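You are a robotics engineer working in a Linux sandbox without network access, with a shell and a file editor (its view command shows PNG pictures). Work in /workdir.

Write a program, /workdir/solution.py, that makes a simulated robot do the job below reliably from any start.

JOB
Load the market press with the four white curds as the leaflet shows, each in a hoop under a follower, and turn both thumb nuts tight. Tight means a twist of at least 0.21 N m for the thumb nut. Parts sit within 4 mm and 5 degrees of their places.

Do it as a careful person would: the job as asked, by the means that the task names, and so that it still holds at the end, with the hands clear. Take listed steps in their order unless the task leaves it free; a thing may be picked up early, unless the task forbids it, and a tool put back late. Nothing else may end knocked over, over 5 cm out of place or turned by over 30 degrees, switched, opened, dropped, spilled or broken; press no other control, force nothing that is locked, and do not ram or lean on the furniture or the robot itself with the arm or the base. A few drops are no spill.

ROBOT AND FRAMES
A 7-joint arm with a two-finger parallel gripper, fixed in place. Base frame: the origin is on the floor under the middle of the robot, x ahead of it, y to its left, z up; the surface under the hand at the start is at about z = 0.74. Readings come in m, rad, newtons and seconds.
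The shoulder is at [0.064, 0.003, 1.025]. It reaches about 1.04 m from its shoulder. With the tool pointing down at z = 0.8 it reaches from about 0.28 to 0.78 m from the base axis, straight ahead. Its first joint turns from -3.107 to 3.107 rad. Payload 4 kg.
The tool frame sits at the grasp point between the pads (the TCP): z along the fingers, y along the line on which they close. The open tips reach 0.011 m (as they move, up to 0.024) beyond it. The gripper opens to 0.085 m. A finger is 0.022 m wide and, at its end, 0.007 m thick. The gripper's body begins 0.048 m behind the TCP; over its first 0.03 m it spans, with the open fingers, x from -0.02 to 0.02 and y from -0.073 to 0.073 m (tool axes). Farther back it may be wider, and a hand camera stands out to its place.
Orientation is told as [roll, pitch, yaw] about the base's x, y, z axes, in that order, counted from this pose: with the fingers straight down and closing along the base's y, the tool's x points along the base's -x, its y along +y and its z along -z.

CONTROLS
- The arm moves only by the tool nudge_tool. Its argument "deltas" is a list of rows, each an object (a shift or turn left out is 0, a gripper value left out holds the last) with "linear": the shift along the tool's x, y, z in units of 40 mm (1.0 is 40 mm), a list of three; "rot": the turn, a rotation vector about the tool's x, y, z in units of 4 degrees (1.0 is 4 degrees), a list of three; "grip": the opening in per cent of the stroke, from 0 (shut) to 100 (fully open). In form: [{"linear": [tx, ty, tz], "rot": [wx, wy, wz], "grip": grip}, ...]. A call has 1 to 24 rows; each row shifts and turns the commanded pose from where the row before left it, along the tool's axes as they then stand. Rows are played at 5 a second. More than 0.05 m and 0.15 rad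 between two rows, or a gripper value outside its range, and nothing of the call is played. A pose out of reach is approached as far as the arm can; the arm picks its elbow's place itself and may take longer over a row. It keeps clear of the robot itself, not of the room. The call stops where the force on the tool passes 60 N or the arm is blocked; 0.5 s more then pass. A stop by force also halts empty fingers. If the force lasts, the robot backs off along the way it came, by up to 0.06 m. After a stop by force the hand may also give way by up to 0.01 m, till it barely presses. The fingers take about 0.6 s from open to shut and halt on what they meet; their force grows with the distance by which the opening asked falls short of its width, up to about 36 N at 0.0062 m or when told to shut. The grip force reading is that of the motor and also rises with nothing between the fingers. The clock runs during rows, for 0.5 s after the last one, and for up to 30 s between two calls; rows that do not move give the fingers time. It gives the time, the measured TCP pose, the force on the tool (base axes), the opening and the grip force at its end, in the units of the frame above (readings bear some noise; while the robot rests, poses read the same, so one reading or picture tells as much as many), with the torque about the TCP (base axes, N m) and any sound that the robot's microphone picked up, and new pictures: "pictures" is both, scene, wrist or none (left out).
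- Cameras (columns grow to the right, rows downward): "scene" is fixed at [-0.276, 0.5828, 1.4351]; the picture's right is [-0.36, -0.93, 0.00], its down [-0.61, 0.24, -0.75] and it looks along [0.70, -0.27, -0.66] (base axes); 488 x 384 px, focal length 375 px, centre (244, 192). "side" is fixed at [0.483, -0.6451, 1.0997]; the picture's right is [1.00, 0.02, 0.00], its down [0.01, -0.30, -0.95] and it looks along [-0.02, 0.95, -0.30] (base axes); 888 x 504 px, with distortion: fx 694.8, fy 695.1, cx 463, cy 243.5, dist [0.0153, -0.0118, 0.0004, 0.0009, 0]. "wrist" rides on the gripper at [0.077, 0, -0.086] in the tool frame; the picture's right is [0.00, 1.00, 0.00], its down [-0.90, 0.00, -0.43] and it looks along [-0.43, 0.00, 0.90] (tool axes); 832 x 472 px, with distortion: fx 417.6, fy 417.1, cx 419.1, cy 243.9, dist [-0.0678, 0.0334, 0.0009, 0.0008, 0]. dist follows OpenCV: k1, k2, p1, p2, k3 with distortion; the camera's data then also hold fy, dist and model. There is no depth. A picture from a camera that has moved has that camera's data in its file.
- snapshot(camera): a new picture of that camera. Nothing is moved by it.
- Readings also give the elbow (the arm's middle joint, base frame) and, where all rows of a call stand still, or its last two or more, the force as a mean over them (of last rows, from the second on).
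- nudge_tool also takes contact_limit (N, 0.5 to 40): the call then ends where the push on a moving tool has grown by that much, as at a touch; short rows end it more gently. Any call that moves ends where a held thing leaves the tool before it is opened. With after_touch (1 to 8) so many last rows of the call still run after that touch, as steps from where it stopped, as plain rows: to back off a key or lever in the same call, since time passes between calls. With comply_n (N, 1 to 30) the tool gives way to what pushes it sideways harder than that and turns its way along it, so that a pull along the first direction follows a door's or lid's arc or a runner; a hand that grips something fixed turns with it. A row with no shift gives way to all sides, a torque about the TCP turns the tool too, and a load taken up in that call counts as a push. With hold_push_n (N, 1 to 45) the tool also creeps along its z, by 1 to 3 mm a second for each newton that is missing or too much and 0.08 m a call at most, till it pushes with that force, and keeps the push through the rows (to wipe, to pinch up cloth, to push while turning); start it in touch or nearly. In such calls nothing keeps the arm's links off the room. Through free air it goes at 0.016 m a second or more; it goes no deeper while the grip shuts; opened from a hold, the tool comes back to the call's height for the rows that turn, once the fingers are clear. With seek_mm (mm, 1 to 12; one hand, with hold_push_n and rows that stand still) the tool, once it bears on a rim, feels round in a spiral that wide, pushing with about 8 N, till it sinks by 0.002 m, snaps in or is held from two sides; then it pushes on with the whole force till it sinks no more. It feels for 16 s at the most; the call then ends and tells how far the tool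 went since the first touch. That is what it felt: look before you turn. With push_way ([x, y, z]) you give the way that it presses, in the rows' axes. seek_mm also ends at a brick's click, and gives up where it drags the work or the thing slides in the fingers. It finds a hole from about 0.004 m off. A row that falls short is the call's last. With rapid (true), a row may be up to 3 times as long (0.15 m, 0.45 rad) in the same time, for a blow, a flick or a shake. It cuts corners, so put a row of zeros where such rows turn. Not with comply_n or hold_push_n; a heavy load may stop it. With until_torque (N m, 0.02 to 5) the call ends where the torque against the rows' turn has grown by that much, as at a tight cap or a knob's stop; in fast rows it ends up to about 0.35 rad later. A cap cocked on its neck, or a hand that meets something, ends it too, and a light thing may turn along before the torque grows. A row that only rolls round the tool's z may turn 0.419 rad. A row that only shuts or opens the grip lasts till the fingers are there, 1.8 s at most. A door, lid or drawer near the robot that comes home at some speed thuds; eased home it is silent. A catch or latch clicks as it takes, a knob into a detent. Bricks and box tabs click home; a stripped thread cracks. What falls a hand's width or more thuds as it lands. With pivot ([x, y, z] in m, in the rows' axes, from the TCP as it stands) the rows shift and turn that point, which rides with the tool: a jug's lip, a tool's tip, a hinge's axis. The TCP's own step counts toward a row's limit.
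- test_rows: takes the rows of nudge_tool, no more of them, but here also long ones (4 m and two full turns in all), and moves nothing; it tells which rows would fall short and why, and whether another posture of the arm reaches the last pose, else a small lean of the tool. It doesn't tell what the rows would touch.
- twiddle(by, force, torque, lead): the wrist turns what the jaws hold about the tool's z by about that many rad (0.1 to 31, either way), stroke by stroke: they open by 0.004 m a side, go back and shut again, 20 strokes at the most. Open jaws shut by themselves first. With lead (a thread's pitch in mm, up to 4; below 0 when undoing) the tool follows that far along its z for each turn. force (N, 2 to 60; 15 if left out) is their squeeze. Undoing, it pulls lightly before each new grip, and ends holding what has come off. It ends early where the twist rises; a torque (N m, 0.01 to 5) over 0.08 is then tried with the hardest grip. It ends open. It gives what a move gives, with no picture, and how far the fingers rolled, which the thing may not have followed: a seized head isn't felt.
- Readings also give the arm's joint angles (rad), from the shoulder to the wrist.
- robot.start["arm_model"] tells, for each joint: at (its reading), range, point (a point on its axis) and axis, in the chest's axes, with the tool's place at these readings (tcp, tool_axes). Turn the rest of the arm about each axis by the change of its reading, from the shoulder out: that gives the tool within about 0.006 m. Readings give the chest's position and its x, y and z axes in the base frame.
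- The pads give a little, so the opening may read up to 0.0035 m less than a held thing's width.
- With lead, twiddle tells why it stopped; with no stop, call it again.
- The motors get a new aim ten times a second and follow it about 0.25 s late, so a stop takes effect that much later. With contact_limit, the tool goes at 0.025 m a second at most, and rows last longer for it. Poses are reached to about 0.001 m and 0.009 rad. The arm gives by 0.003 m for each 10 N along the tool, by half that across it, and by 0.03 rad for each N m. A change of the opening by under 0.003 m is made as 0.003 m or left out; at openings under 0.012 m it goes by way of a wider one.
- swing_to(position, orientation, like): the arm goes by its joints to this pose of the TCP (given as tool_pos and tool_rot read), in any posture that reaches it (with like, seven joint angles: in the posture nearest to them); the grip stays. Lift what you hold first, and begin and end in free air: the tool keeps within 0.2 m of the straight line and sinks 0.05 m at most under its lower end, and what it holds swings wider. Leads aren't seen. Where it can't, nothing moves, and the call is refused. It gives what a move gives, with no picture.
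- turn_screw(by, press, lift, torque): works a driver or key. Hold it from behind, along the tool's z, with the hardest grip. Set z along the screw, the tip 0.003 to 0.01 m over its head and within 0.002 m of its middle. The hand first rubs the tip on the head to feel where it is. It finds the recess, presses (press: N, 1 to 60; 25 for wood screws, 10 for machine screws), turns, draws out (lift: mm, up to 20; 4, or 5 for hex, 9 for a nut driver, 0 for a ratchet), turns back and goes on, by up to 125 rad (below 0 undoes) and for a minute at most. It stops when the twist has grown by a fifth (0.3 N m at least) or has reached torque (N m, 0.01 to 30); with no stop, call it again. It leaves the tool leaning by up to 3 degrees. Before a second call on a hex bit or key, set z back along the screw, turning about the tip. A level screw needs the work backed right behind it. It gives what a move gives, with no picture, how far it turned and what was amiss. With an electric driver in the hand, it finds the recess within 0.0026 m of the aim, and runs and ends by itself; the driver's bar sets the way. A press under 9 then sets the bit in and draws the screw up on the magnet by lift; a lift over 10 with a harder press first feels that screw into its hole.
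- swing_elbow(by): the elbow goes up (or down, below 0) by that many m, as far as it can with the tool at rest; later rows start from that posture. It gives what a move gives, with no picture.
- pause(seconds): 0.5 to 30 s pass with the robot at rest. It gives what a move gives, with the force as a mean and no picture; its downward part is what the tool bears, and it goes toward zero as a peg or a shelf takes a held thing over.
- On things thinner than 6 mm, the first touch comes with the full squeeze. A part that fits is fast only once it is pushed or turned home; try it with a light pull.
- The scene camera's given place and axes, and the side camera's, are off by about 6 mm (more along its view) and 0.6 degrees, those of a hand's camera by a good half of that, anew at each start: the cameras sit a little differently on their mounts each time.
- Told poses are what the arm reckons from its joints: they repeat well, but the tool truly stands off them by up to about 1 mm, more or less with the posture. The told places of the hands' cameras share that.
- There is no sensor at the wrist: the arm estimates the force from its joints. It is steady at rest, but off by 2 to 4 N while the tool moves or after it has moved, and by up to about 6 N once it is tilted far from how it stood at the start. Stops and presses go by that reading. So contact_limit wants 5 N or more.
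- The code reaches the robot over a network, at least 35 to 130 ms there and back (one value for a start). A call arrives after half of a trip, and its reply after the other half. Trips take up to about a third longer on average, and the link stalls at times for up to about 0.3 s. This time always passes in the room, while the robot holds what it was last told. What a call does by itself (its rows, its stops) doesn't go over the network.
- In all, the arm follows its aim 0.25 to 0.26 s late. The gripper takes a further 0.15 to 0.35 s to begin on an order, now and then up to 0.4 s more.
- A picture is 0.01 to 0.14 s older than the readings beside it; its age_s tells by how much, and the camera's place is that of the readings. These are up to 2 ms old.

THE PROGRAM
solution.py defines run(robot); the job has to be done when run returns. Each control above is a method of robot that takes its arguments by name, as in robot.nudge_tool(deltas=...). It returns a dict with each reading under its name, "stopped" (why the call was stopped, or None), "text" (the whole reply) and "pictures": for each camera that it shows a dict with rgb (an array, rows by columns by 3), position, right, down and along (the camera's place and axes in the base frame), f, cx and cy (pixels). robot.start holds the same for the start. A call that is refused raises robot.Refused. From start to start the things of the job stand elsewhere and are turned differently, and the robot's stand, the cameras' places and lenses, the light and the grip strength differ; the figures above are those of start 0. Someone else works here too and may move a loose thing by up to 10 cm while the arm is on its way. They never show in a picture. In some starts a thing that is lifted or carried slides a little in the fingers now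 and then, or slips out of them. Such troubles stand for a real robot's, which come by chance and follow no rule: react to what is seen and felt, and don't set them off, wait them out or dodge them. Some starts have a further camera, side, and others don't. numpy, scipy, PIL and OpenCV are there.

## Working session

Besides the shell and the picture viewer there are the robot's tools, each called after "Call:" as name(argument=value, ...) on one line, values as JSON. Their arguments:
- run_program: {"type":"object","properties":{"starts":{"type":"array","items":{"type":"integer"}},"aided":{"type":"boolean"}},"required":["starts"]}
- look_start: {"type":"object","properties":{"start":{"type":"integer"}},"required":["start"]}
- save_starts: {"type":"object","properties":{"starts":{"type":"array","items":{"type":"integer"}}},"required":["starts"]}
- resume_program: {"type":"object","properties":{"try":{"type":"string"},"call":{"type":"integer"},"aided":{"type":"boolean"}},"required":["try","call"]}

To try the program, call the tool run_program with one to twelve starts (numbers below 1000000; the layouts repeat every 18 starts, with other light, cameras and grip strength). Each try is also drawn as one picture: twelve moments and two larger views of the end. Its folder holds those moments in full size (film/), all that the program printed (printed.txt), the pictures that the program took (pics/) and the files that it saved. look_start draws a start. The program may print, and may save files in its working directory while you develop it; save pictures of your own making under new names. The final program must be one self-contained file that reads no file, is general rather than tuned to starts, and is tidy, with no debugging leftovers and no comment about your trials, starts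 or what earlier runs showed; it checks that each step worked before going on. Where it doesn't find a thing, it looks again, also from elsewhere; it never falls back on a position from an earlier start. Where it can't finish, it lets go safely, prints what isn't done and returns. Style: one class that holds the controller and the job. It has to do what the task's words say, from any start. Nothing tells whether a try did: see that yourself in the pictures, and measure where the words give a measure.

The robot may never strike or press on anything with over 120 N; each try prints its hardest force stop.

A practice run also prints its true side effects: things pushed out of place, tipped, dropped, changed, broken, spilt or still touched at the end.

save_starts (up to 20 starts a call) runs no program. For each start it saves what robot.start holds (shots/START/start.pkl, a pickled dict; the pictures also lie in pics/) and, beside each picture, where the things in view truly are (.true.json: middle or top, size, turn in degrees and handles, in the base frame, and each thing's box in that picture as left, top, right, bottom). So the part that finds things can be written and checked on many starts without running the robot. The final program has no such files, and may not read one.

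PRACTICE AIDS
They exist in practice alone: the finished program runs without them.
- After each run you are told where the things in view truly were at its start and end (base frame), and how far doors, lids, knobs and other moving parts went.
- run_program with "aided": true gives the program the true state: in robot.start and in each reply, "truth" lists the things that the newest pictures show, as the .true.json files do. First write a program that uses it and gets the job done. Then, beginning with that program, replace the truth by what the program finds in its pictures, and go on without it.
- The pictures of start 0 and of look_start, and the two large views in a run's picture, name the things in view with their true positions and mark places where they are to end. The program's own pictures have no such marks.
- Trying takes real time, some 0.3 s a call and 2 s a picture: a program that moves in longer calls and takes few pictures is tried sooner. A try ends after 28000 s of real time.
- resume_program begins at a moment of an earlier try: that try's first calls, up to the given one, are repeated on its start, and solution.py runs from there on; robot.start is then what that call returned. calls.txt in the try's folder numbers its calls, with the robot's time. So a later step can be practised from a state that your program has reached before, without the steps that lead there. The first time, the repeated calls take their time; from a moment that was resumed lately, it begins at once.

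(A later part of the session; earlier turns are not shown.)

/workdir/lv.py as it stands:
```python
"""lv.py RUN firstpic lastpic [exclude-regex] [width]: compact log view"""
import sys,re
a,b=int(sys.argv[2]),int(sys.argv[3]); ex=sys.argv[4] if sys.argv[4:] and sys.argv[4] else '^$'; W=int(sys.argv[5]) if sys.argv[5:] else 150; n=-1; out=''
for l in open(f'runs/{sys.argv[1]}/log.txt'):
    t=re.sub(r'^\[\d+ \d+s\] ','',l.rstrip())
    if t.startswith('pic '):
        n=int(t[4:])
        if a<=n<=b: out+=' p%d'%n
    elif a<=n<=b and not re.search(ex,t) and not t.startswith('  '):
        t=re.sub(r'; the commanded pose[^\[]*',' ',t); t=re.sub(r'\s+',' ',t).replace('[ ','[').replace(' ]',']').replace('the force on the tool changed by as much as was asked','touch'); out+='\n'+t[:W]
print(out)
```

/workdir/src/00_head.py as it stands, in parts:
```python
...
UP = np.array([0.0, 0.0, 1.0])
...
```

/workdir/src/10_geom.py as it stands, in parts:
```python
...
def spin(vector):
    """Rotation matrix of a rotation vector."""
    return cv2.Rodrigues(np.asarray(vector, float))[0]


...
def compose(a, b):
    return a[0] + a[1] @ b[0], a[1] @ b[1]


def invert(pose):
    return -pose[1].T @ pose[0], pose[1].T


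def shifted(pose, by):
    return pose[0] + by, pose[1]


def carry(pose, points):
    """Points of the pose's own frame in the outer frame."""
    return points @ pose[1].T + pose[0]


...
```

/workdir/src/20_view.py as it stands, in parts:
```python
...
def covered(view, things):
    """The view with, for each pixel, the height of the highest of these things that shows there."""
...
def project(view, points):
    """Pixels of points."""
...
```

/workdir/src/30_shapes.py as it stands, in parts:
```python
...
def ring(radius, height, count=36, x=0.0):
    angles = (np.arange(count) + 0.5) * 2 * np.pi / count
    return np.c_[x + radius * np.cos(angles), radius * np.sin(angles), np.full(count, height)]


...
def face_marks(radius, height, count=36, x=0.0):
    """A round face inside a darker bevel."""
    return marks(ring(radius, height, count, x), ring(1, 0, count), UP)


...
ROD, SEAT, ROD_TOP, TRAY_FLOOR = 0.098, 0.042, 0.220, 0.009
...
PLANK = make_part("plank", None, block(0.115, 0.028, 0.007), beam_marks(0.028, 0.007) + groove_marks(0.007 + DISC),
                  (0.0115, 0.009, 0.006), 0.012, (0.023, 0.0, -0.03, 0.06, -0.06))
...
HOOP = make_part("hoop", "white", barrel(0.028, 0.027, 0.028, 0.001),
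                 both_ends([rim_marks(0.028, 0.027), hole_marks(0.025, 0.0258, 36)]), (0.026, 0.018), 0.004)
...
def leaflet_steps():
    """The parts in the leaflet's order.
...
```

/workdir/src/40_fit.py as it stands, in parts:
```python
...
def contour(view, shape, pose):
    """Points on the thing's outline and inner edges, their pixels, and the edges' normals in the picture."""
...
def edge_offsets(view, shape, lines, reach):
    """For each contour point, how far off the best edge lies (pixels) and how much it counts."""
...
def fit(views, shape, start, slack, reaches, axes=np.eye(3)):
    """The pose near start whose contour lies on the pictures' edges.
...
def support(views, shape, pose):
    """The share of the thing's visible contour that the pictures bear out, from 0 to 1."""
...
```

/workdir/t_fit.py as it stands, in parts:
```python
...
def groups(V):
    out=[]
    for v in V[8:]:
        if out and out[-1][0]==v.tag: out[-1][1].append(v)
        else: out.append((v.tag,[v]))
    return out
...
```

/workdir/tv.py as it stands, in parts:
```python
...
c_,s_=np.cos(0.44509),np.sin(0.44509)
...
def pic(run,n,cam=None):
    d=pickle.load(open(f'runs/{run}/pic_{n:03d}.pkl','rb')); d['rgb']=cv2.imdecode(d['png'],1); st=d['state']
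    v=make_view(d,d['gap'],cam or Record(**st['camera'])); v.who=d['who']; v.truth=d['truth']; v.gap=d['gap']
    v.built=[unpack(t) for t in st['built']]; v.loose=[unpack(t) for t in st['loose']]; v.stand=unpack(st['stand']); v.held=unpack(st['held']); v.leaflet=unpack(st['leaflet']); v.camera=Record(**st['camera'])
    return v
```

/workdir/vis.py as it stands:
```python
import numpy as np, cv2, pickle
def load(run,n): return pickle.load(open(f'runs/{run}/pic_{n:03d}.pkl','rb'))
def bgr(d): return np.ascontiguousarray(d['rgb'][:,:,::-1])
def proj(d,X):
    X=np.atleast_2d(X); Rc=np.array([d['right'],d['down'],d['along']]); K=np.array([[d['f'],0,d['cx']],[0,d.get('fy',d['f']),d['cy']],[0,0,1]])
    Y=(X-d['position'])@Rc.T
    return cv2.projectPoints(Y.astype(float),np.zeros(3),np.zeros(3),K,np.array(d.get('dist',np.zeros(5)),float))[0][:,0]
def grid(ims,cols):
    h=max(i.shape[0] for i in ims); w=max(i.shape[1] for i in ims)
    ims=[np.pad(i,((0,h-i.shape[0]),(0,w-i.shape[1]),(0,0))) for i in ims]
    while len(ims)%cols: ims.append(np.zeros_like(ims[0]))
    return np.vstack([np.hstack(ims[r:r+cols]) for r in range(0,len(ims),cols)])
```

View /workdir/v/a.png

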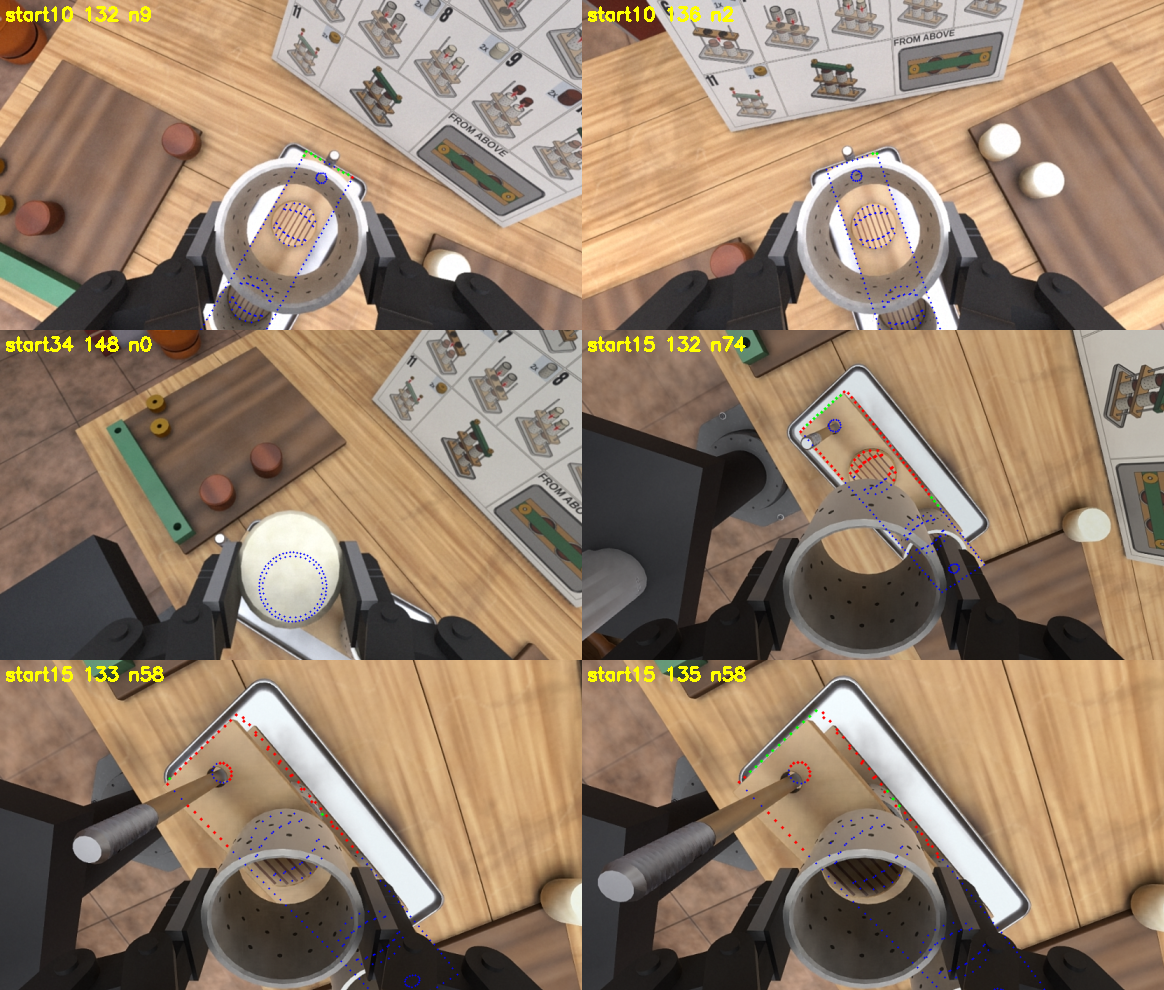

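```bash
cd /workdir && python3 lv.py 022_start15 110 126 "seen|grip |close|between|shut|grasp|in hand" 130; for s in 4 9 10 11 14 15 34 39; do echo -n "$s: "; grep -E "\] guide|==== step" runs/022_start$s/log.txt | python3 -c "
import sys,re,numpy as np
for l in sys.stdin:
    if '====' in l: print('|',end=''); continue
    m=re.findall(r'\[([^\]]*)\]',l); d=np.array(m[1].split(),float); print('%.1f/%d'%(np.hypot(*d[:2]),100*float(l.split()[-1])),end=' ')
print()" | cut -c1-420; done
```

```text
 p110
stand [-0. -0. 0.] [0. -0. 0.] 0.91
error [0.5 -0.6 -0.1] [-0.1 0.2 -0.]
lowered True [1.5 -0.2 0.6] [0. 0.4 0.1] [1.5, -2.2, -2.2] p111
miss [0.836 -0.088 0.402] p112 p113
placed [-0.4 -0.3 -0.2] [-0. 0.1 -0.] 0.97
==== step 8 real 1468 p114 p115 p116 p117 p118 p119
release 0.05 0.0198 0.0007 [0.605 0.472 0.9 -0.607 0.009 0.007] p120
guide [0.7 0.5 0.] [0. -0. -1.] 0.79
error [-0. -0. -116.1] [-0.2 -0.1 0.] p121
guide [0. 0. 0.] [0. -0. -0.] 0.76
error [-0.3 0.6 -11.5] [0.1 -0. 0.] p122
guide [0. -0. 0.] [0. -0. 0.] 0.73
error [0.6 -0.2 -0.4] [-0.1 0.2 0.]
lowered True [1. -0. -0.3] [0.2 -0.2 0.] [0.8, -0.4, -1.7] p123
miss [0.381 -0.104 -0.415] p124 p125
placed [-0. 0.2 -1.] [-0.1 -0.7 0.] 0.84
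==== step 9 real 1629 p126
4: ||0.4/92 0.7/94 0.2/96 |0.5/95 0.6/76 0.4/80 |0.7/71 0.8/64 0.0/63 |1.6/73 0.2/73 0.1/71 |0.9/71 0.3/65 0.1/61 |0.3/74 0.5/73 0.1/70 ||0.4/84 0.4/86 0.1/86 |0.3/99 0.3/99 0.0/99 |0.7/52 0.5/61 0.0/62 |0.8/90 0.1/83 0.0/79 |0.6/50 0.4/56 0.0/55 |1.0/59 0.5/64 0.0/64 |
9: ||1.0/92 0.4/96 0.2/97 |1.5/89 0.6/94 0.1/95 |1.2/74 0.6/72 0.1/71 |1.9/75 0.4/75 0.1/74 |0.9/75 0.7/73 0.1/73 |2.5/67 0.5/68 0.1/65 ||1.4/62 0.9/67 0.0/73 |1.2/68 0.3/56 0.1/59 |1.7/81 0.3/74 0.2/71 |0.7/82 0.2/79 0.1/75 |0.4/82 0.2/74 0.1/71 |0.4/81 0.4/76 0.1/72 |||||
10: ||0.4/90 0.4/90 0.1/91 |0.4/89 0.1/91 0.0/92 |0.2/67 0.1/65 0.1/65 |0.9/68 0.3/64 0.0/60 |0.3/63 0.2/67 0.1/64 |1.1/75 0.2/68 0.1/64 ||0.3/100 0.2/89 0.3/91 |1.0/20 0.3/21 0.3/25 0.3/25 0.3/25 0.3/25 0.2/26 0.0/24 1.1/25 1.1/26 
11: ||1.0/84 0.6/85 0.2/84 |0.6/90 0.4/87 0.1/88 |0.7/77 0.3/78 0.1/78 |0.4/70 0.3/71 0.1/69 |0.2/74 0.7/73 0.1/69 |1.0/71 0.1/68 0.1/67 ||0.7/91 0.6/89 0.1/82 |0.4/81 0.1/69 0.1/69 |0.1/76 0.1/71 0.1/67 |0.1/72 0.2/70 0.0/67 |0.2/75 0.0/72 0.1/70 |0.4/71 0.2/69 0.2/66 |||||
14: ||0.5/92 0.5/98 0.2/98 |1.6/93 0.2/95 0.1/96 |0.6/68 0.7/68 0.2/64 |1.5/72 0.9/64 0.2/61 |0.9/69 0.6/64 0.1/61 |0.8/73 0.6/70 0.2/64 ||0.2/70 0.4/69 0.1/74 |4.5/75 0.3/85 1.4/75 |0.2/87 0.4/79 0.1/75 |0.7/88 0.4/80 0.1/78 |0.7/88 0.3/79 0.1/75 |0.8/88 0.4/82 0.0/77 |||||
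15: ||0.9/97 0.1/98 0.1/98 |0.3/96 0.5/97 0.1/98 |0.9/74 0.6/76 0.0/74 |1.2/77 0.3/74 0.1/70 |0.2/78 0.1/76 0.1/74 |0.3/77 0.3/73 0.1/69 ||0.9/79 0.0/76 0.0/73 |3.3/56 1.3/38 1.0/42 1.7/35 
34: ||0.3/94 0.4/94 0.0/93 |0.2/96 0.4/96 0.0/96 |1.0/75 0.5/72 0.0/70 |0.4/69 0.5/71 0.1/70 |0.9/74 0.7/74 0.0/72 |0.6/69 0.3/69 0.1/68 ||0.3/80 0.4/81 0.2/82 |0.1/85 0.1/82 0.1/75 |0.0/89 0.1/81 0.2/77 |0.0/0 0.0/0 0.0/0 0.0/0 0.0/0 0.0/0 0.0/0 0.0/0 0.0/0 0.0/0 
39: ||0.9/88 0.3/90 0.2/90 |0.5/90 0.1/93 0.1/94 |0.9/73 0.5/73 0.1/72 |1.2/67 0.1/64 0.1/63 |0.4/76 0.7/73 0.1/70 |0.6/76 0.2/66 0.1/66 ||1.1/86 0.5/85 0.1/82 |0.5/73 0.2/70 0.4/70 |0.4/88 0.3/83 0.2/79 |0.3/86 0.0/83 0.0/82 |0.4/89 0.0/82 0.0/75 |0.7/88 0.2/82 0.0/77 |||||
```

```bash
cd /workdir && cat > t_gd.py <<'E'
from tv import *
import re,collections
steps=leaflet_steps(); FACE=Record(**{**vars(PLANK),'pieces':[]})
def seat(st,g,stand):
    aside=st.place-steps[st.guide].place; along=g[1][:,0]*np.sign(g[1][:,0]@stand.pose[1][:,0]); return (g[0]+aside[0]*along)[:2]
out=collections.defaultdict(list)
for run in sys.argv[1:]:
    L=open(f'runs/{run}/log.txt').read().splitlines(); step=-1; groups=collections.defaultdict(list); n=0; acc={}; after={}
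    for l in L:
        if '==== step' in l: step=int(l.split()[4]); acc[step-1]=n+1
        m=re.search(r'\] pic (\d+)',l)
        if m: n=int(m.group(1))
        if '] guide' in l: groups[step].append(n)
    for s,ns in groups.items():
        st=steps[s]; ns=ns[:3]
        if st.shape is not HOOP and 'all' not in os.environ: continue
        V=[pic(run,k) for k in ns]; g0=pic(run,acc[st.guide]); nx=pic(run,ns[-1]+1)
        start=compose(compose(V[0].stand.pose,invert(g0.stand.pose)),g0.built[st.guide].pose)
        g=V[0].built[st.guide]; others=[t for t in V[0].built+[V[0].stand] if t is not g]
        C=[covered(v,others+[Record(shape=v.held.shape,pose=compose(v.tool,v.held.grip))]) for v in V]
        sl=(0.001,0.001,0.0003,0.002,0.002,0.005); s0=seat(st,start,V[0].stand)
        res={'old':nx.built[st.guide].pose,'V1':fit(C,g.shape,start,sl,(3,3,3))}
        if g.shape is PLANK: res['V2']=fit(C,FACE,start,sl,(3,3,3))
        txt=' '.join('%s %s %.2f'%(k,(seat(st,p,V[0].stand)-s0)*1000,support(C,FACE if k=='V2' else g.shape,p)) for k,p in res.items())
        got=(pic(run,acc[s]).built[s].pose[0][:2]-s0)*1000 if s in acc and os.path.exists(f'runs/{run}/pic_{acc[s]:03d}.pkl') else None
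        print(run[4:],s,'V0 %.2f'%support(C,g.shape,start),txt,'got',got)
E
python3 t_gd.py 022_start{4,9,10,11,14,15,34,39}
```

```text
start4 1 V0 0.75 old [-0.81  0.57] 0.96 V1 [-0.69  0.51] 0.96 V2 [-0.52  0.42] 0.94 got [-1.85  0.61]
start4 2 V0 0.67 old [-0.43  0.93] 0.80 V1 [0.09 0.1 ] 0.68 V2 [0.17 0.02] 0.70 got [-0.4   0.91]
start4 8 V0 0.85 old [0.09 0.14] 0.86 V1 [0.08 0.17] 0.85 V2 [-0.04 -0.13] 0.15 got [0.73 0.25]
start4 9 V0 0.99 old [-0.02  0.09] 0.99 V1 [0.03 0.01] 1.00 V2 [-0.11 -0.32] 0.77 got [-0.11 -0.48]
start9 1 V0 0.52 old [-0.97  0.44] 0.97 V1 [-0.86  0.33] 0.96 V2 [-0.69  0.21] 0.93 got [-0.68  0.49]
start9 2 V0 0.45 old [-1.02  2.07] 0.95 V1 [-0.86  1.01] 0.91 V2 [-0.91  0.27] 0.80 got [-1.27  1.92]
start9 8 V0 0.69 old [-0.54  0.33] 0.73 V1 [-0.5   0.19] 0.69 V2 [-0.49  0.17] 0.96 got [-0.6  -0.35]
start9 9 V0 0.61 old [-2.23  0.4 ] 0.59 V1 [-0.4   0.22] 0.57 V2 [-0.47 -0.15] 0.90 got [-2.65  0.03]
start10 1 V0 0.88 old [-0.24  0.34] 0.91 V1 [-0.16  0.3 ] 0.89 V2 [-0.13  0.27] 0.92 got [-0.86  1.08]
start10 2 V0 0.88 old [0.18 0.27] 0.92 V1 [-0.08  0.24] 0.89 V2 [-0.11  0.37] 0.85 got [1.21 0.48]
start10 8 V0 0.91 old [0.04 0.15] 0.91 V1 [0.17 0.06] 0.93 V2 [0.1  0.15] 0.94 got [-0.67  0.17]
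start10 9 V0 0.50 old [ 0.57 -0.23] 0.50 V1 [0.12 0.11] 0.52 V2 [0. 0.] 0.00 got None
start11 1 V0 0.68 old [-0.43 -0.54] 0.84 V1 [-0.36 -0.47] 0.84 V2 [-0.38 -0.56] 0.94 got [-0.42 -0.07]
start11 2 V0 0.84 old [-0.51  0.06] 0.88 V1 [-0.22  0.05] 0.88 V2 [-0.46 -0.04] 0.90 got [-0.28  0.09]
start11 8 V0 0.86 old [0.1  0.24] 0.82 V1 [0.14 0.27] 0.83 V2 [-0.14  0.2 ] 0.97 got [0.31 0.8 ]
start11 9 V0 0.66 old [-0.45 -0.05] 0.69 V1 [-0.26 -0.18] 0.70 V2 [-0.29 -0.25] 0.88 got [-0.15 -0.41]
start14 1 V0 0.73 old [-0.59  0.45] 0.98 V1 [-0.52  0.39] 0.98 V2 [-0.46  0.35] 0.97 got [-0.32  0.45]
start14 2 V0 0.29 old [-0.39  2.  ] 0.96 V1 [-0.55  1.48] 0.94 V2 [-0.54  1.32] 0.88 got [-0.24  2.42]
start14 8 V0 0.76 old [-0.07 -0.05] 0.74 V1 [-0.1  -0.09] 0.74 V2 [-0.18 -0.04] 0.98 got [-0.11  0.23]
start14 9 V0 0.88 old [1.41 2.65] 0.75 V1 [-0.06  0.37] 0.86 V2 [0. 0.] 0.00 got [0.02 0.21]
start15 1 V0 0.88 old [ 0.77 -0.23] 0.98 V1 [ 0.79 -0.23] 0.98 V2 [ 0.74 -0.3 ] 0.98 got [ 1.05 -0.03]
start15 2 V0 0.97 old [-0.27 -0.42] 0.98 V1 [-0.13 -0.41] 0.98 V2 [-0.18 -0.34] 0.95 got [-0.1  -0.39]
start15 8 V0 0.67 old [ 0.35 -0.16] 0.73 V1 [ 0.25 -0.34] 0.69 V2 [-0.15 -0.11] 1.00 got [0.34 0.03]
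start15 9 V0 0.73 old [3.09 4.96] 0.42 V1 [0.24 0.04] 0.79 V2 [0.05 0.02] 0.75 got None
start34 1 V0 0.82 old [-0.63 -0.12] 0.93 V1 [-0.58 -0.14] 0.93 V2 [-0.59 -0.2 ] 0.97 got [-0.95  0.14]
start34 2 V0 0.84 old [-0.63  0.29] 0.96 V1 [-0.43  0.09] 0.96 V2 [-0.47  0.12] 0.95 got [-0.56 -0.1 ]
start34 8 V0 0.74 old [-0.11 -0.28] 0.82 V1 [-0.07 -0.23] 0.81 V2 [-0.09 -0.09] 0.94 got [-0.07  0.01]
start34 9 V0 0.70 old [-0.08 -0.45] 0.75 V1 [-0.19 -0.12] 0.76 V2 [-0.24 -0.06] 0.80 got [0.38 0.06]
start39 1 V0 0.89 old [ 0.45 -0.16] 0.90 V1 [ 0.42 -0.15] 0.90 V2 [ 0.36 -0.18] 0.94 got [ 0.47 -0.78]
start39 2 V0 0.91 old [-0.11 -0.43] 0.94 V1 [-0.07 -0.38] 0.94 V2 [-0.33 -0.24] 0.91 got [ 0.51 -0.03]
start39 8 V0 0.70 old [-0.1  -0.58] 0.82 V1 [-0.07 -0.53] 0.82 V2 [ 0.   -0.17] 0.95 got [ 0.46 -0.1 ]
start39 9 V0 0.70 old [ 0.09 -0.18] 0.70 V1 [ 0.08 -0.13] 0.70 V2 [-0.07 -0.19] 0.87 got [-0.01  0.29]
```

```bash
cd /workdir && head -12 runs/022_start4/log.txt | cut -c1-220; ls shots/4 shots/4/pics runs/022_start4/film | head -30; python3 - <<'E'
import cv2,glob
f=sorted(glob.glob('/workdir/runs/022_start4/film/*'))
ims=[cv2.imread(x) for x in (f[0],f[6])]; print([i.shape for i in ims])
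cv2.imwrite('/workdir/v/a.png',cv2.hconcat([cv2.resize(i,(640,int(640*ims[0].shape[0]/ims[0].shape[1]))) for i in ims]))
E
```

```text
[1 1s] swing refused
[2 3s] halt stopped in row 3: the arm was blocked (arm near the robot's body); the commanded pose is now the measured one [ 0.2  0.1 -0.4] [-0.2 -0.  52.8] [1.4, 0.4, 0.5] 0.0852
[2 3s] MISHAP the arm did not get through (stopped in row 3: the arm was blocked (arm near the robot's body); the commanded pose is now the measured one)
[4 4s] swing refused
[5 5s] halt stopped in row 2: the arm was blocked (arm near the robot's body); the commanded pose is now the measured one [ 0.1  0.  -0.3] [-0.1  0.  52. ] [-1.3, 1.5, 0.3] 0.0852
[5 5s] MISHAP the arm did not get through (stopped in row 2: the arm was blocked (arm near the robot's body); the commanded pose is now the measured one)
[11 12s] pic 0
[14 17s] pic 1
[17 21s] pic 2
[20 25s] pic 3
[24 33s] pic 4
[27 37s] pic 5
runs/022_start4/film:
00_0s.png
01_36s.png
02_87s.png
03_129s.png
04_165s.png
05_233s.png
06_289s.png
07_402s.png
08_498s.png
09_684s.png
10_799s.png
11_922s.png

shots/4:
pics
start.pkl

shots/4/pics:
000_scene.json
000_scene.png
000_scene.true.json
000_side.json
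000_side.png
000_side.true.json
000_wrist.json
000_wrist.png
000_wrist.true.json
[(400, 640, 3), (400, 640, 3)]
```

View /workdir/v/a.png

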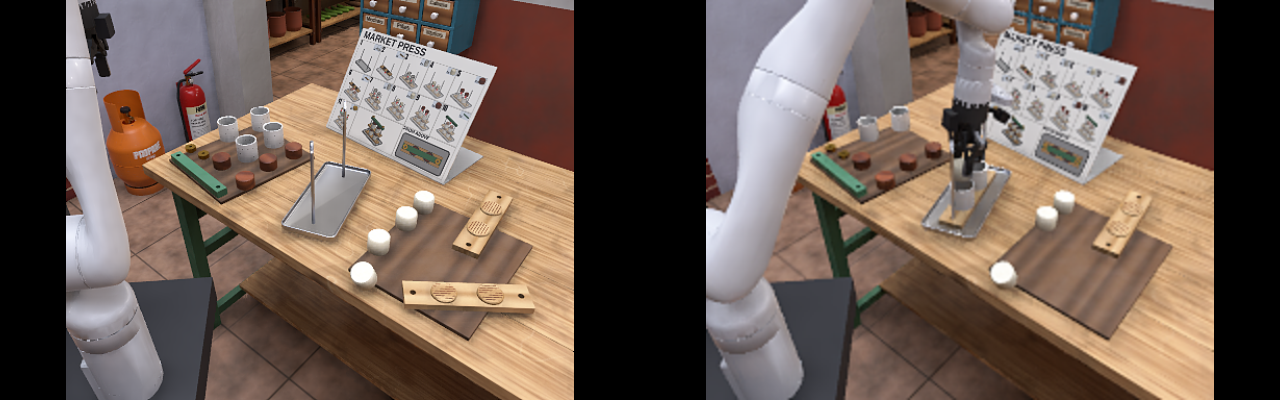

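```bash
cd /workdir && for s in 9 11 14 39; do echo "== $s"; sed -n '/==== step 17/,$p' runs/022_start$s/log.txt | python3 -c "
import sys,re
for l in sys.stdin:
    if '] nut' in l:
        m=re.findall(r'\[([^\]]*)\]',l); p=m[1].split(); q=m[-1].replace(',',' ').split(); print('\n  x%.0f z%.1f s%s q3 %.1f:'%(float(p[0]),float(p[2]),l.split('] ')[-2].split()[0] if 0 else re.findall(r'\] (\d\.\d+) \[',l)[-1],float(q[2])),end=' ')
    if '] turned' in l: w=l.split(); print(w[3]+'('+w[4]+')',end=' ')
    if 'MISHAP' in l or 'halt' in l or '====' in l or 'swing' in l: print('\n',l.strip()[:150],end='')
    if 'seen' in l: print('\n',l.strip()[:200],end='')
print()"; done; cat runs/022_start14/printed.txt | head; ls runs/022_start14 | grep -v "pic_\|state_"
```

```text
== 9

 [748 972s] ==== step 17 real 2933
  x544 z962.3 s0.79 q3 -0.2: 
  x544 z959.3 s0.74 q3 -0.4: 
  x544 z955.9 s0.76 q3 -0.5: 
  x528 z963.0 s0.77 q3 -0.3: 
  x528 z959.8 s0.78 q3 -0.4: 
  x528 z956.4 s0.71 q3 -0.4: 
  x528 z955.3 s0.78 q3 -0.4: 26.5(0.14) 14.6(0.15) 19.2(0.1) 29.9(0.02) 29.6(0.06) 
  x544 z955.1 s0.82 q3 -0.5: 12.8(0.04) 15.4(0.03) 0.4(0.04) 29.5(0.05) 
  x528 z955.3 s0.83 q3 -0.3: 5.7(0.04) 13.2(0.32) 29.3(0.18) 30.0(0.1) 
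 [958 1366s] ==== step 17 real 4588
 [970 1382s] seen curd [ 250 -135  769] t81 0.71
 [970 1382s] MISHAP a curd lies outside the press
 [983 1405s] seen
== 11

 [748 935s] ==== step 17 real 2863
  x353 z962.8 s0.93 q3 0.2: 
  x353 z959.5 s0.9 q3 0.1: 
  x352 z956.4 s0.87 q3 0.0: 
  x524 z962.3 s0.89 q3 -0.3: 
  x524 z958.9 s0.87 q3 -0.3: 
  x524 z955.8 s0.87 q3 -0.3: 
  x524 z955.5 s0.87 q3 -0.4: 15.0(-0.16) 15.8(-0.26) 14.7(0.13) 16.4(-0.09) 13.6(0.07) 
  x353 z955.5 s0.88 q3 0.1: 15.1(0.0) 15.0(-0.02) 15.1(0.09) 12.4(0.32) 0.5(0.18) 
  x524 z955.1 s0.89 q3 -0.3: 0.1(-0.05) 23.5(-0.13) 2.6(-0.13) 26.2(-0.08) 
  x352 z955.1 s0.92 q3 0.1: 0.8(0.1) 29.5(0.18) 
  x524 z955.3 s0.89 q3 -0.1: 0.1(-0.09) 29.9(0.14) 
 [983 1337s] ==== step 17 real 4554
 [995 1352s] seen
== 14

 [840 1106s] ==== step 17 real 3122
  x465 z962.4 s0.8 q3 -0.5: 
  x465 z959.3 s0.71 q3 -0.5: 
  x465 z955.9 s0.77 q3 -0.5: 
  x361 z962.6 s0.81 q3 0.1: 
  x361 z959.4 s0.78 q3 0.0: 
  x361 z956.1 s0.8 q3 0.0: 
  x361 z955.3 s0.66 q3 0.2: 14.6(-0.03) 15.0(-0.13) 7.8(-0.11) 8.0(-0.18) 14.6(0.07) 
  x465 z955.0 s0.8 q3 -0.3: 8.5(-0.11) 10.1(0.01) 3.0(-0.08) 4.3(-0.19) 
  x362 z954.8 s0.78 q3 0.2: 9.5(0.06) 5.1(0.17) 14.3(-0.22) 29.6(-0.08) 5.4(-0.03) 
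  x466 z955.0 s0.8 q3 -0.2: 11.6(-0.1) 7.1(-0.1) 6.0(-0.03) 10.3(-0.01) 9.9(-0.04) 
  x361 z954.5 s0.87 q3 0.4: 0.7(-0.03) 2.6(0.05) 
  x466 z955.1 s0.82 q3 -0.0: 29.3(0.02) 14.2(-0.1) 1.4(-0.31) 1.9(-0.11) 
  x362 z954.7 s0.79 q3 0.5: 6.6(0.02) 1.0(-0.03) 1.1(-0.05) 
 [1153 1603s] ==== step 17 real 5542
 [1165 1620s] seen curd [448 144 769] t94 0.62; thumb nut [354 -85 760] t89 0.60; curd [442 -40 768] t106 0.58; thumb nut [516 101 760] t0 0.57
== 39

 [749 994s] ==== step 17 real 2808
  x413 z963.4 s0.84 q3 0.0: 
  x413 z960.4 s0.8 q3 -0.3: 
  x412 z957.0 s0.76 q3 -0.4: 
  x509 z962.8 s0.82 q3 -0.3: 
  x510 z959.3 s0.79 q3 -0.3: 
  x509 z956.2 s0.74 q3 -0.3: 
  x509 z955.5 s0.86 q3 -0.3: 15.1(-0.04) 26.6(0.06) 11.5(0.24) 11.2(-0.08) 27.9(-0.14) 
  x413 z955.9 s0.82 q3 -0.2: 10.0(0.04) 9.4(0.08) 27.1(-0.03) 4.5(0.0) 
  x510 z955.3 s0.85 q3 -0.2: 0.6(-0.05) 29.7(-0.09) 
  x413 z955.5 s0.82 q3 -0.2: 29.7(0.24) 8.1(0.19) 11.9(-0.09) 29.8(0.15) 8.6(-0.05) 
  x509 z955.3 s0.82 q3 -0.3: 3.0(-0.11) 29.3(-0.16) 
  x413 z955.5 s0.88 q3 -0.3: 0.4(-0.09) 6.7(-0.13) 2.1(0.09) 0.9(-0.13) 
  x509 z955.3 s0.87 q3 -0.3: 0.6(0.02) 0.0(-0.05) 
 [1040 1496s] ==== step 17 real 5219
 [1052 1511s] seen curd [-52 283 768] t65 0.57
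Trying again: the hoop slipped in the fingers.
Trying again: the hoop slipped out of the fingers.
Trying again: the thumb nut caught on its way down.
Trying again: the thumb nut had to be set down for a new hold.
The press is loaded and both thumb nuts are tight.
calls.txt
film
film.png
log.txt
pics
printed.txt
solution.py
```

```bash
cd /workdir && cat > t_gd2.py <<'E'
from tv import *
import re,collections
steps=leaflet_steps(); FACE=Record(**{**vars(PLANK),'pieces':[]})
rng=np.random.default_rng(0); tot=collections.defaultdict(list)
for run in sys.argv[1:]:
    L=open(f'runs/{run}/log.txt').read().splitlines(); step=-1; groups=collections.defaultdict(list); n=0
    for l in L:
        if '==== step' in l: step=int(l.split()[4])
        m=re.search(r'\] pic (\d+)',l)
        if m: n=int(m.group(1))
        if '] guide' in l: groups[step].append(n)
    for s,ns in groups.items():
        st=steps[s]
        if st.shape is not HOOP: continue
        ks=[ns[0]]
        if run.endswith('t10') and s==9: ks=[133,134]
        V=[pic(run,k) for k in ks]; g=V[0].built[st.guide]; others=[t for t in V[0].built+[V[0].stand] if t is not g]
        C=[covered(v,others+[Record(shape=v.held.shape,pose=compose(v.tool,v.held.grip))]) for v in V]
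        sl=(0.002,0.002,0.0003,0.002,0.002,0.015); at=np.array([st.place[0]*np.sign(g.pose[1][:,0]@V[0].stand.pose[1][:,0]),0,0])
        ref=max((fit(C,FACE,shifted(g.pose,d),sl,(3,3,3)) for d in np.r_[[0*UP],ring(0.0015,0,6)]),key=lambda p:support(C,FACE,p)); out=[]
        for name,sh,re_ in (('F533',FACE,(5,3,3)),('F4333',FACE,(4,3,3,3)),('F8533',FACE,(8,5,3,3)),('P533',PLANK,(5,3,3))):
            e=[np.linalg.norm(carry(fit(C,sh,(ref[0]+d,spin(y*UP)@ref[1]),sl,re_),at)-carry(ref,at))*1000 for d in ring(0.0018,0,6) for y in (-0.008,0.008)]
            out.append('%s %.1f'%(name,max(e))); tot[name]+=e
        print(run[4:],s,'%.2f'%support(C,FACE,ref),*out)
print({k:(np.round(np.mean(v),2),np.round(np.mean(np.array(v)>1.2),2)) for k,v in tot.items()})
E
python3 t_gd2.py 022_start{4,9,10,11,14,15,34,39} | grep -v " [12] "
```

```text
start4 8 0.05 F533 2.2 F4333 2.2 F8533 2.2 P533 1.6
start4 9 0.51 F533 2.1 F4333 2.1 F8533 1.0 P533 1.1
start9 8 0.93 F533 2.2 F4333 2.2 F8533 2.2 P533 2.3
start9 9 0.91 F533 1.9 F4333 1.9 F8533 1.9 P533 3.3
start10 8 1.00 F533 0.7 F4333 0.7 F8533 0.3 P533 0.6
start10 9 0.94 F533 1.2 F4333 1.1 F8533 1.1 P533 0.3
start11 8 0.98 F533 0.9 F4333 0.9 F8533 0.9 P533 1.2
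start11 9 0.98 F533 1.3 F4333 1.8 F8533 1.1 P533 1.4
start14 8 1.00 F533 0.8 F4333 0.8 F8533 0.8 P533 1.7
start14 9 0.03 F533 2.1 F4333 2.1 F8533 2.1 P533 2.5
start15 8 0.95 F533 2.0 F4333 2.0 F8533 0.8 P533 2.3
start15 9 0.59 F533 1.5 F4333 1.5 F8533 1.5 P533 2.9
start34 8 0.97 F533 1.4 F4333 1.0 F8533 0.7 P533 2.5
start34 9 0.92 F533 1.6 F4333 1.5 F8533 0.8 P533 1.4
start39 8 1.00 F533 1.6 F4333 1.6 F8533 0.8 P533 2.4
start39 9 0.98 F533 1.0 F4333 1.0 F8533 1.0 P533 1.9
{'F533': (np.float64(0.59), np.float64(0.11)), 'F4333': (np.float64(0.59), np.float64(0.11)), 'F8533': (np.float64(0.55), np.float64(0.09)), 'P533': (np.float64(0.66), np.float64(0.11))}
```

```bash
cd /workdir && cat > t_dz.py <<'E'
from tv import *
ims=[]
for run,n,k in (('022_start10',133,1),('022_start10',134,1),('022_start15',132,1),('022_start15',112,-1),('022_start34',113,-1),('022_start9',113,-1)):
    while len(pic(run,n+1).built)<8: n+=1
    v=pic(run,n); g=pic(run,n+1).built[7]; c=carry(g.pose,np.array([k*0.042,0,0.013])); u=project(v,c); w=60
    im=np.pad(v.rgb[:,:,::-1],((200,200),(200,200),(0,0)))[int(u[1])+200-w:int(u[1])+200+w,int(u[0])+200-w:int(u[0])+200+w]
    ims.append(cv2.resize(im,(360,360),interpolation=cv2.INTER_CUBIC))
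cv2.imwrite('v/a.png',grid(ims,3))
E
python3 t_dz.py
```

```text
(no output)
```

View /workdir/v/a.png

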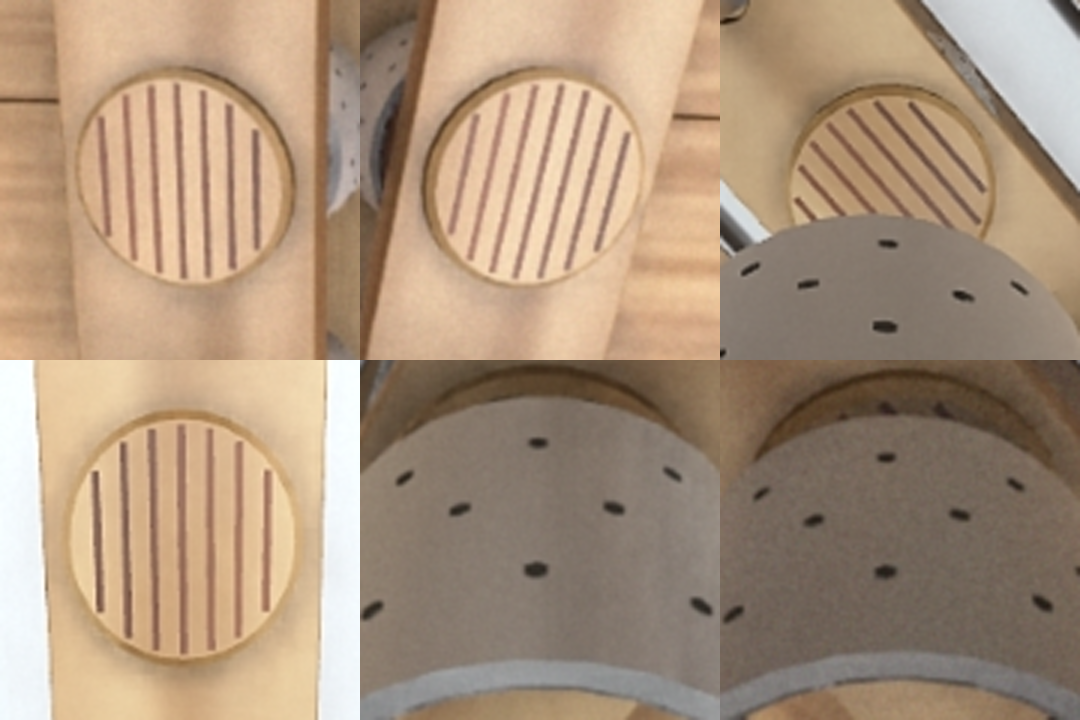

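```bash
cd /workdir && cat > t_dz2.py <<'E'
from tv import *
FACE=Record(**{**vars(PLANK),'pieces':[]})
for run,ks,b in (('022_start10',[133,134],7),('022_start15',[113],7),('022_start15',[132],7),('022_start9',[18,19],0),('022_start39',[18,19,20],0)):
    V=[pic(run,k) for k in ks]; nx=pic(run,ks[-1]+3); g=nx.built[b]
    C=[covered(v,[t for t in v.built+[v.stand] if t.shape is not PLANK]+([Record(shape=v.held.shape,pose=compose(v.tool,v.held.grip))] if v.held else [])) for v in V]
    p=fit(C,FACE,g.pose,(0.002,0.002,0.0003,0.002,0.002,0.015),(8,5,3,3)); out=[]
    for r in np.arange(0.0215,0.0241,0.0005):
        D=Record(**{**vars(FACE),'marks':np.concatenate([face_marks(r,0.013,48,x) for x in (-SEAT,SEAT)])})
        m=np.concatenate([np.c_[edge_offsets(c,D,contour(c,D,p),3)] for c in C]); out.append('%.1f:%.2f/%.2f'%(r*1000,(m[:,0]*m[:,1]).sum()/m[:,1].sum(),support(C,D,p)))
    print(run,*out)
E
python3 t_dz2.py
```

```text
022_start10 21.5:0.77/0.88 22.0:0.02/0.86 22.5:-0.62/0.80 23.0:-1.25/0.54 23.5:-1.34/0.11 24.0:-0.52/0.15
022_start15 21.5:0.84/0.83 22.0:0.08/0.85 22.5:-0.68/0.88 23.0:-1.39/0.48 23.5:-1.62/0.13 24.0:-0.70/0.11
022_start15 21.5:0.55/0.13 22.0:0.74/0.20 22.5:0.18/0.15 23.0:0.59/0.22 23.5:-0.05/0.22 24.0:-0.26/0.17
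022_start9 21.5:1.58/0.40 22.0:0.01/0.82 22.5:-1.61/0.42 23.0:-1.85/0.01 23.5:1.18/0.03 24.0:1.29/0.07
022_start39 21.5:0.56/0.38 22.0:0.01/0.57 22.5:-0.85/0.48 23.0:-1.18/0.25 23.5:-1.26/0.14 24.0:-0.46/0.09
```

```bash
cd /workdir && sed -i "s/FACE=Record(\*\*{\*\*vars(PLANK),'pieces':\[\]})/FACE=Record(**{**vars(PLANK),'pieces':[],'marks':np.concatenate([PLANK.marks]+[face_marks(0.022,0.013,60,x) for x in (-SEAT,SEAT)])})/" t_gd2.py && python3 t_gd2.py 022_start{4,9,10,11,14,15,34,39} | grep -v " [12] "
```

```text
start4 8 0.34 F533 2.0 F4333 2.0 F8533 2.0 P533 2.1
start4 9 0.96 F533 0.3 F4333 0.3 F8533 0.3 P533 0.3
start9 8 0.93 F533 0.2 F4333 0.1 F8533 0.1 P533 2.1
start9 9 0.92 F533 0.1 F4333 0.1 F8533 0.1 P533 3.2
start10 8 0.88 F533 0.2 F4333 0.2 F8533 0.1 P533 0.5
start10 9 0.92 F533 0.1 F4333 0.1 F8533 0.1 P533 0.4
start11 8 0.80 F533 1.2 F4333 1.6 F8533 0.4 P533 1.1
start11 9 0.91 F533 0.3 F4333 0.3 F8533 0.3 P533 1.5
start14 8 0.92 F533 0.2 F4333 0.2 F8533 0.2 P533 1.7
start14 9 0.03 F533 2.1 F4333 2.1 F8533 2.1 P533 2.5
start15 8 0.91 F533 0.2 F4333 0.2 F8533 0.2 P533 2.2
start15 9 0.94 F533 0.2 F4333 0.2 F8533 0.2 P533 3.1
start34 8 0.84 F533 0.2 F4333 0.2 F8533 0.2 P533 2.4
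start34 9 0.88 F533 0.2 F4333 0.2 F8533 0.2 P533 1.5
start39 8 0.87 F533 1.0 F4333 0.5 F8533 0.3 P533 2.1
start39 9 0.90 F533 0.3 F4333 0.3 F8533 0.3 P533 1.5
{'F533': (np.float64(0.26), np.float64(0.07)), 'F4333': (np.float64(0.25), np.float64(0.07)), 'F8533': (np.float64(0.25), np.float64(0.06)), 'P533': (np.float64(0.54), np.float64(0.1))}
```

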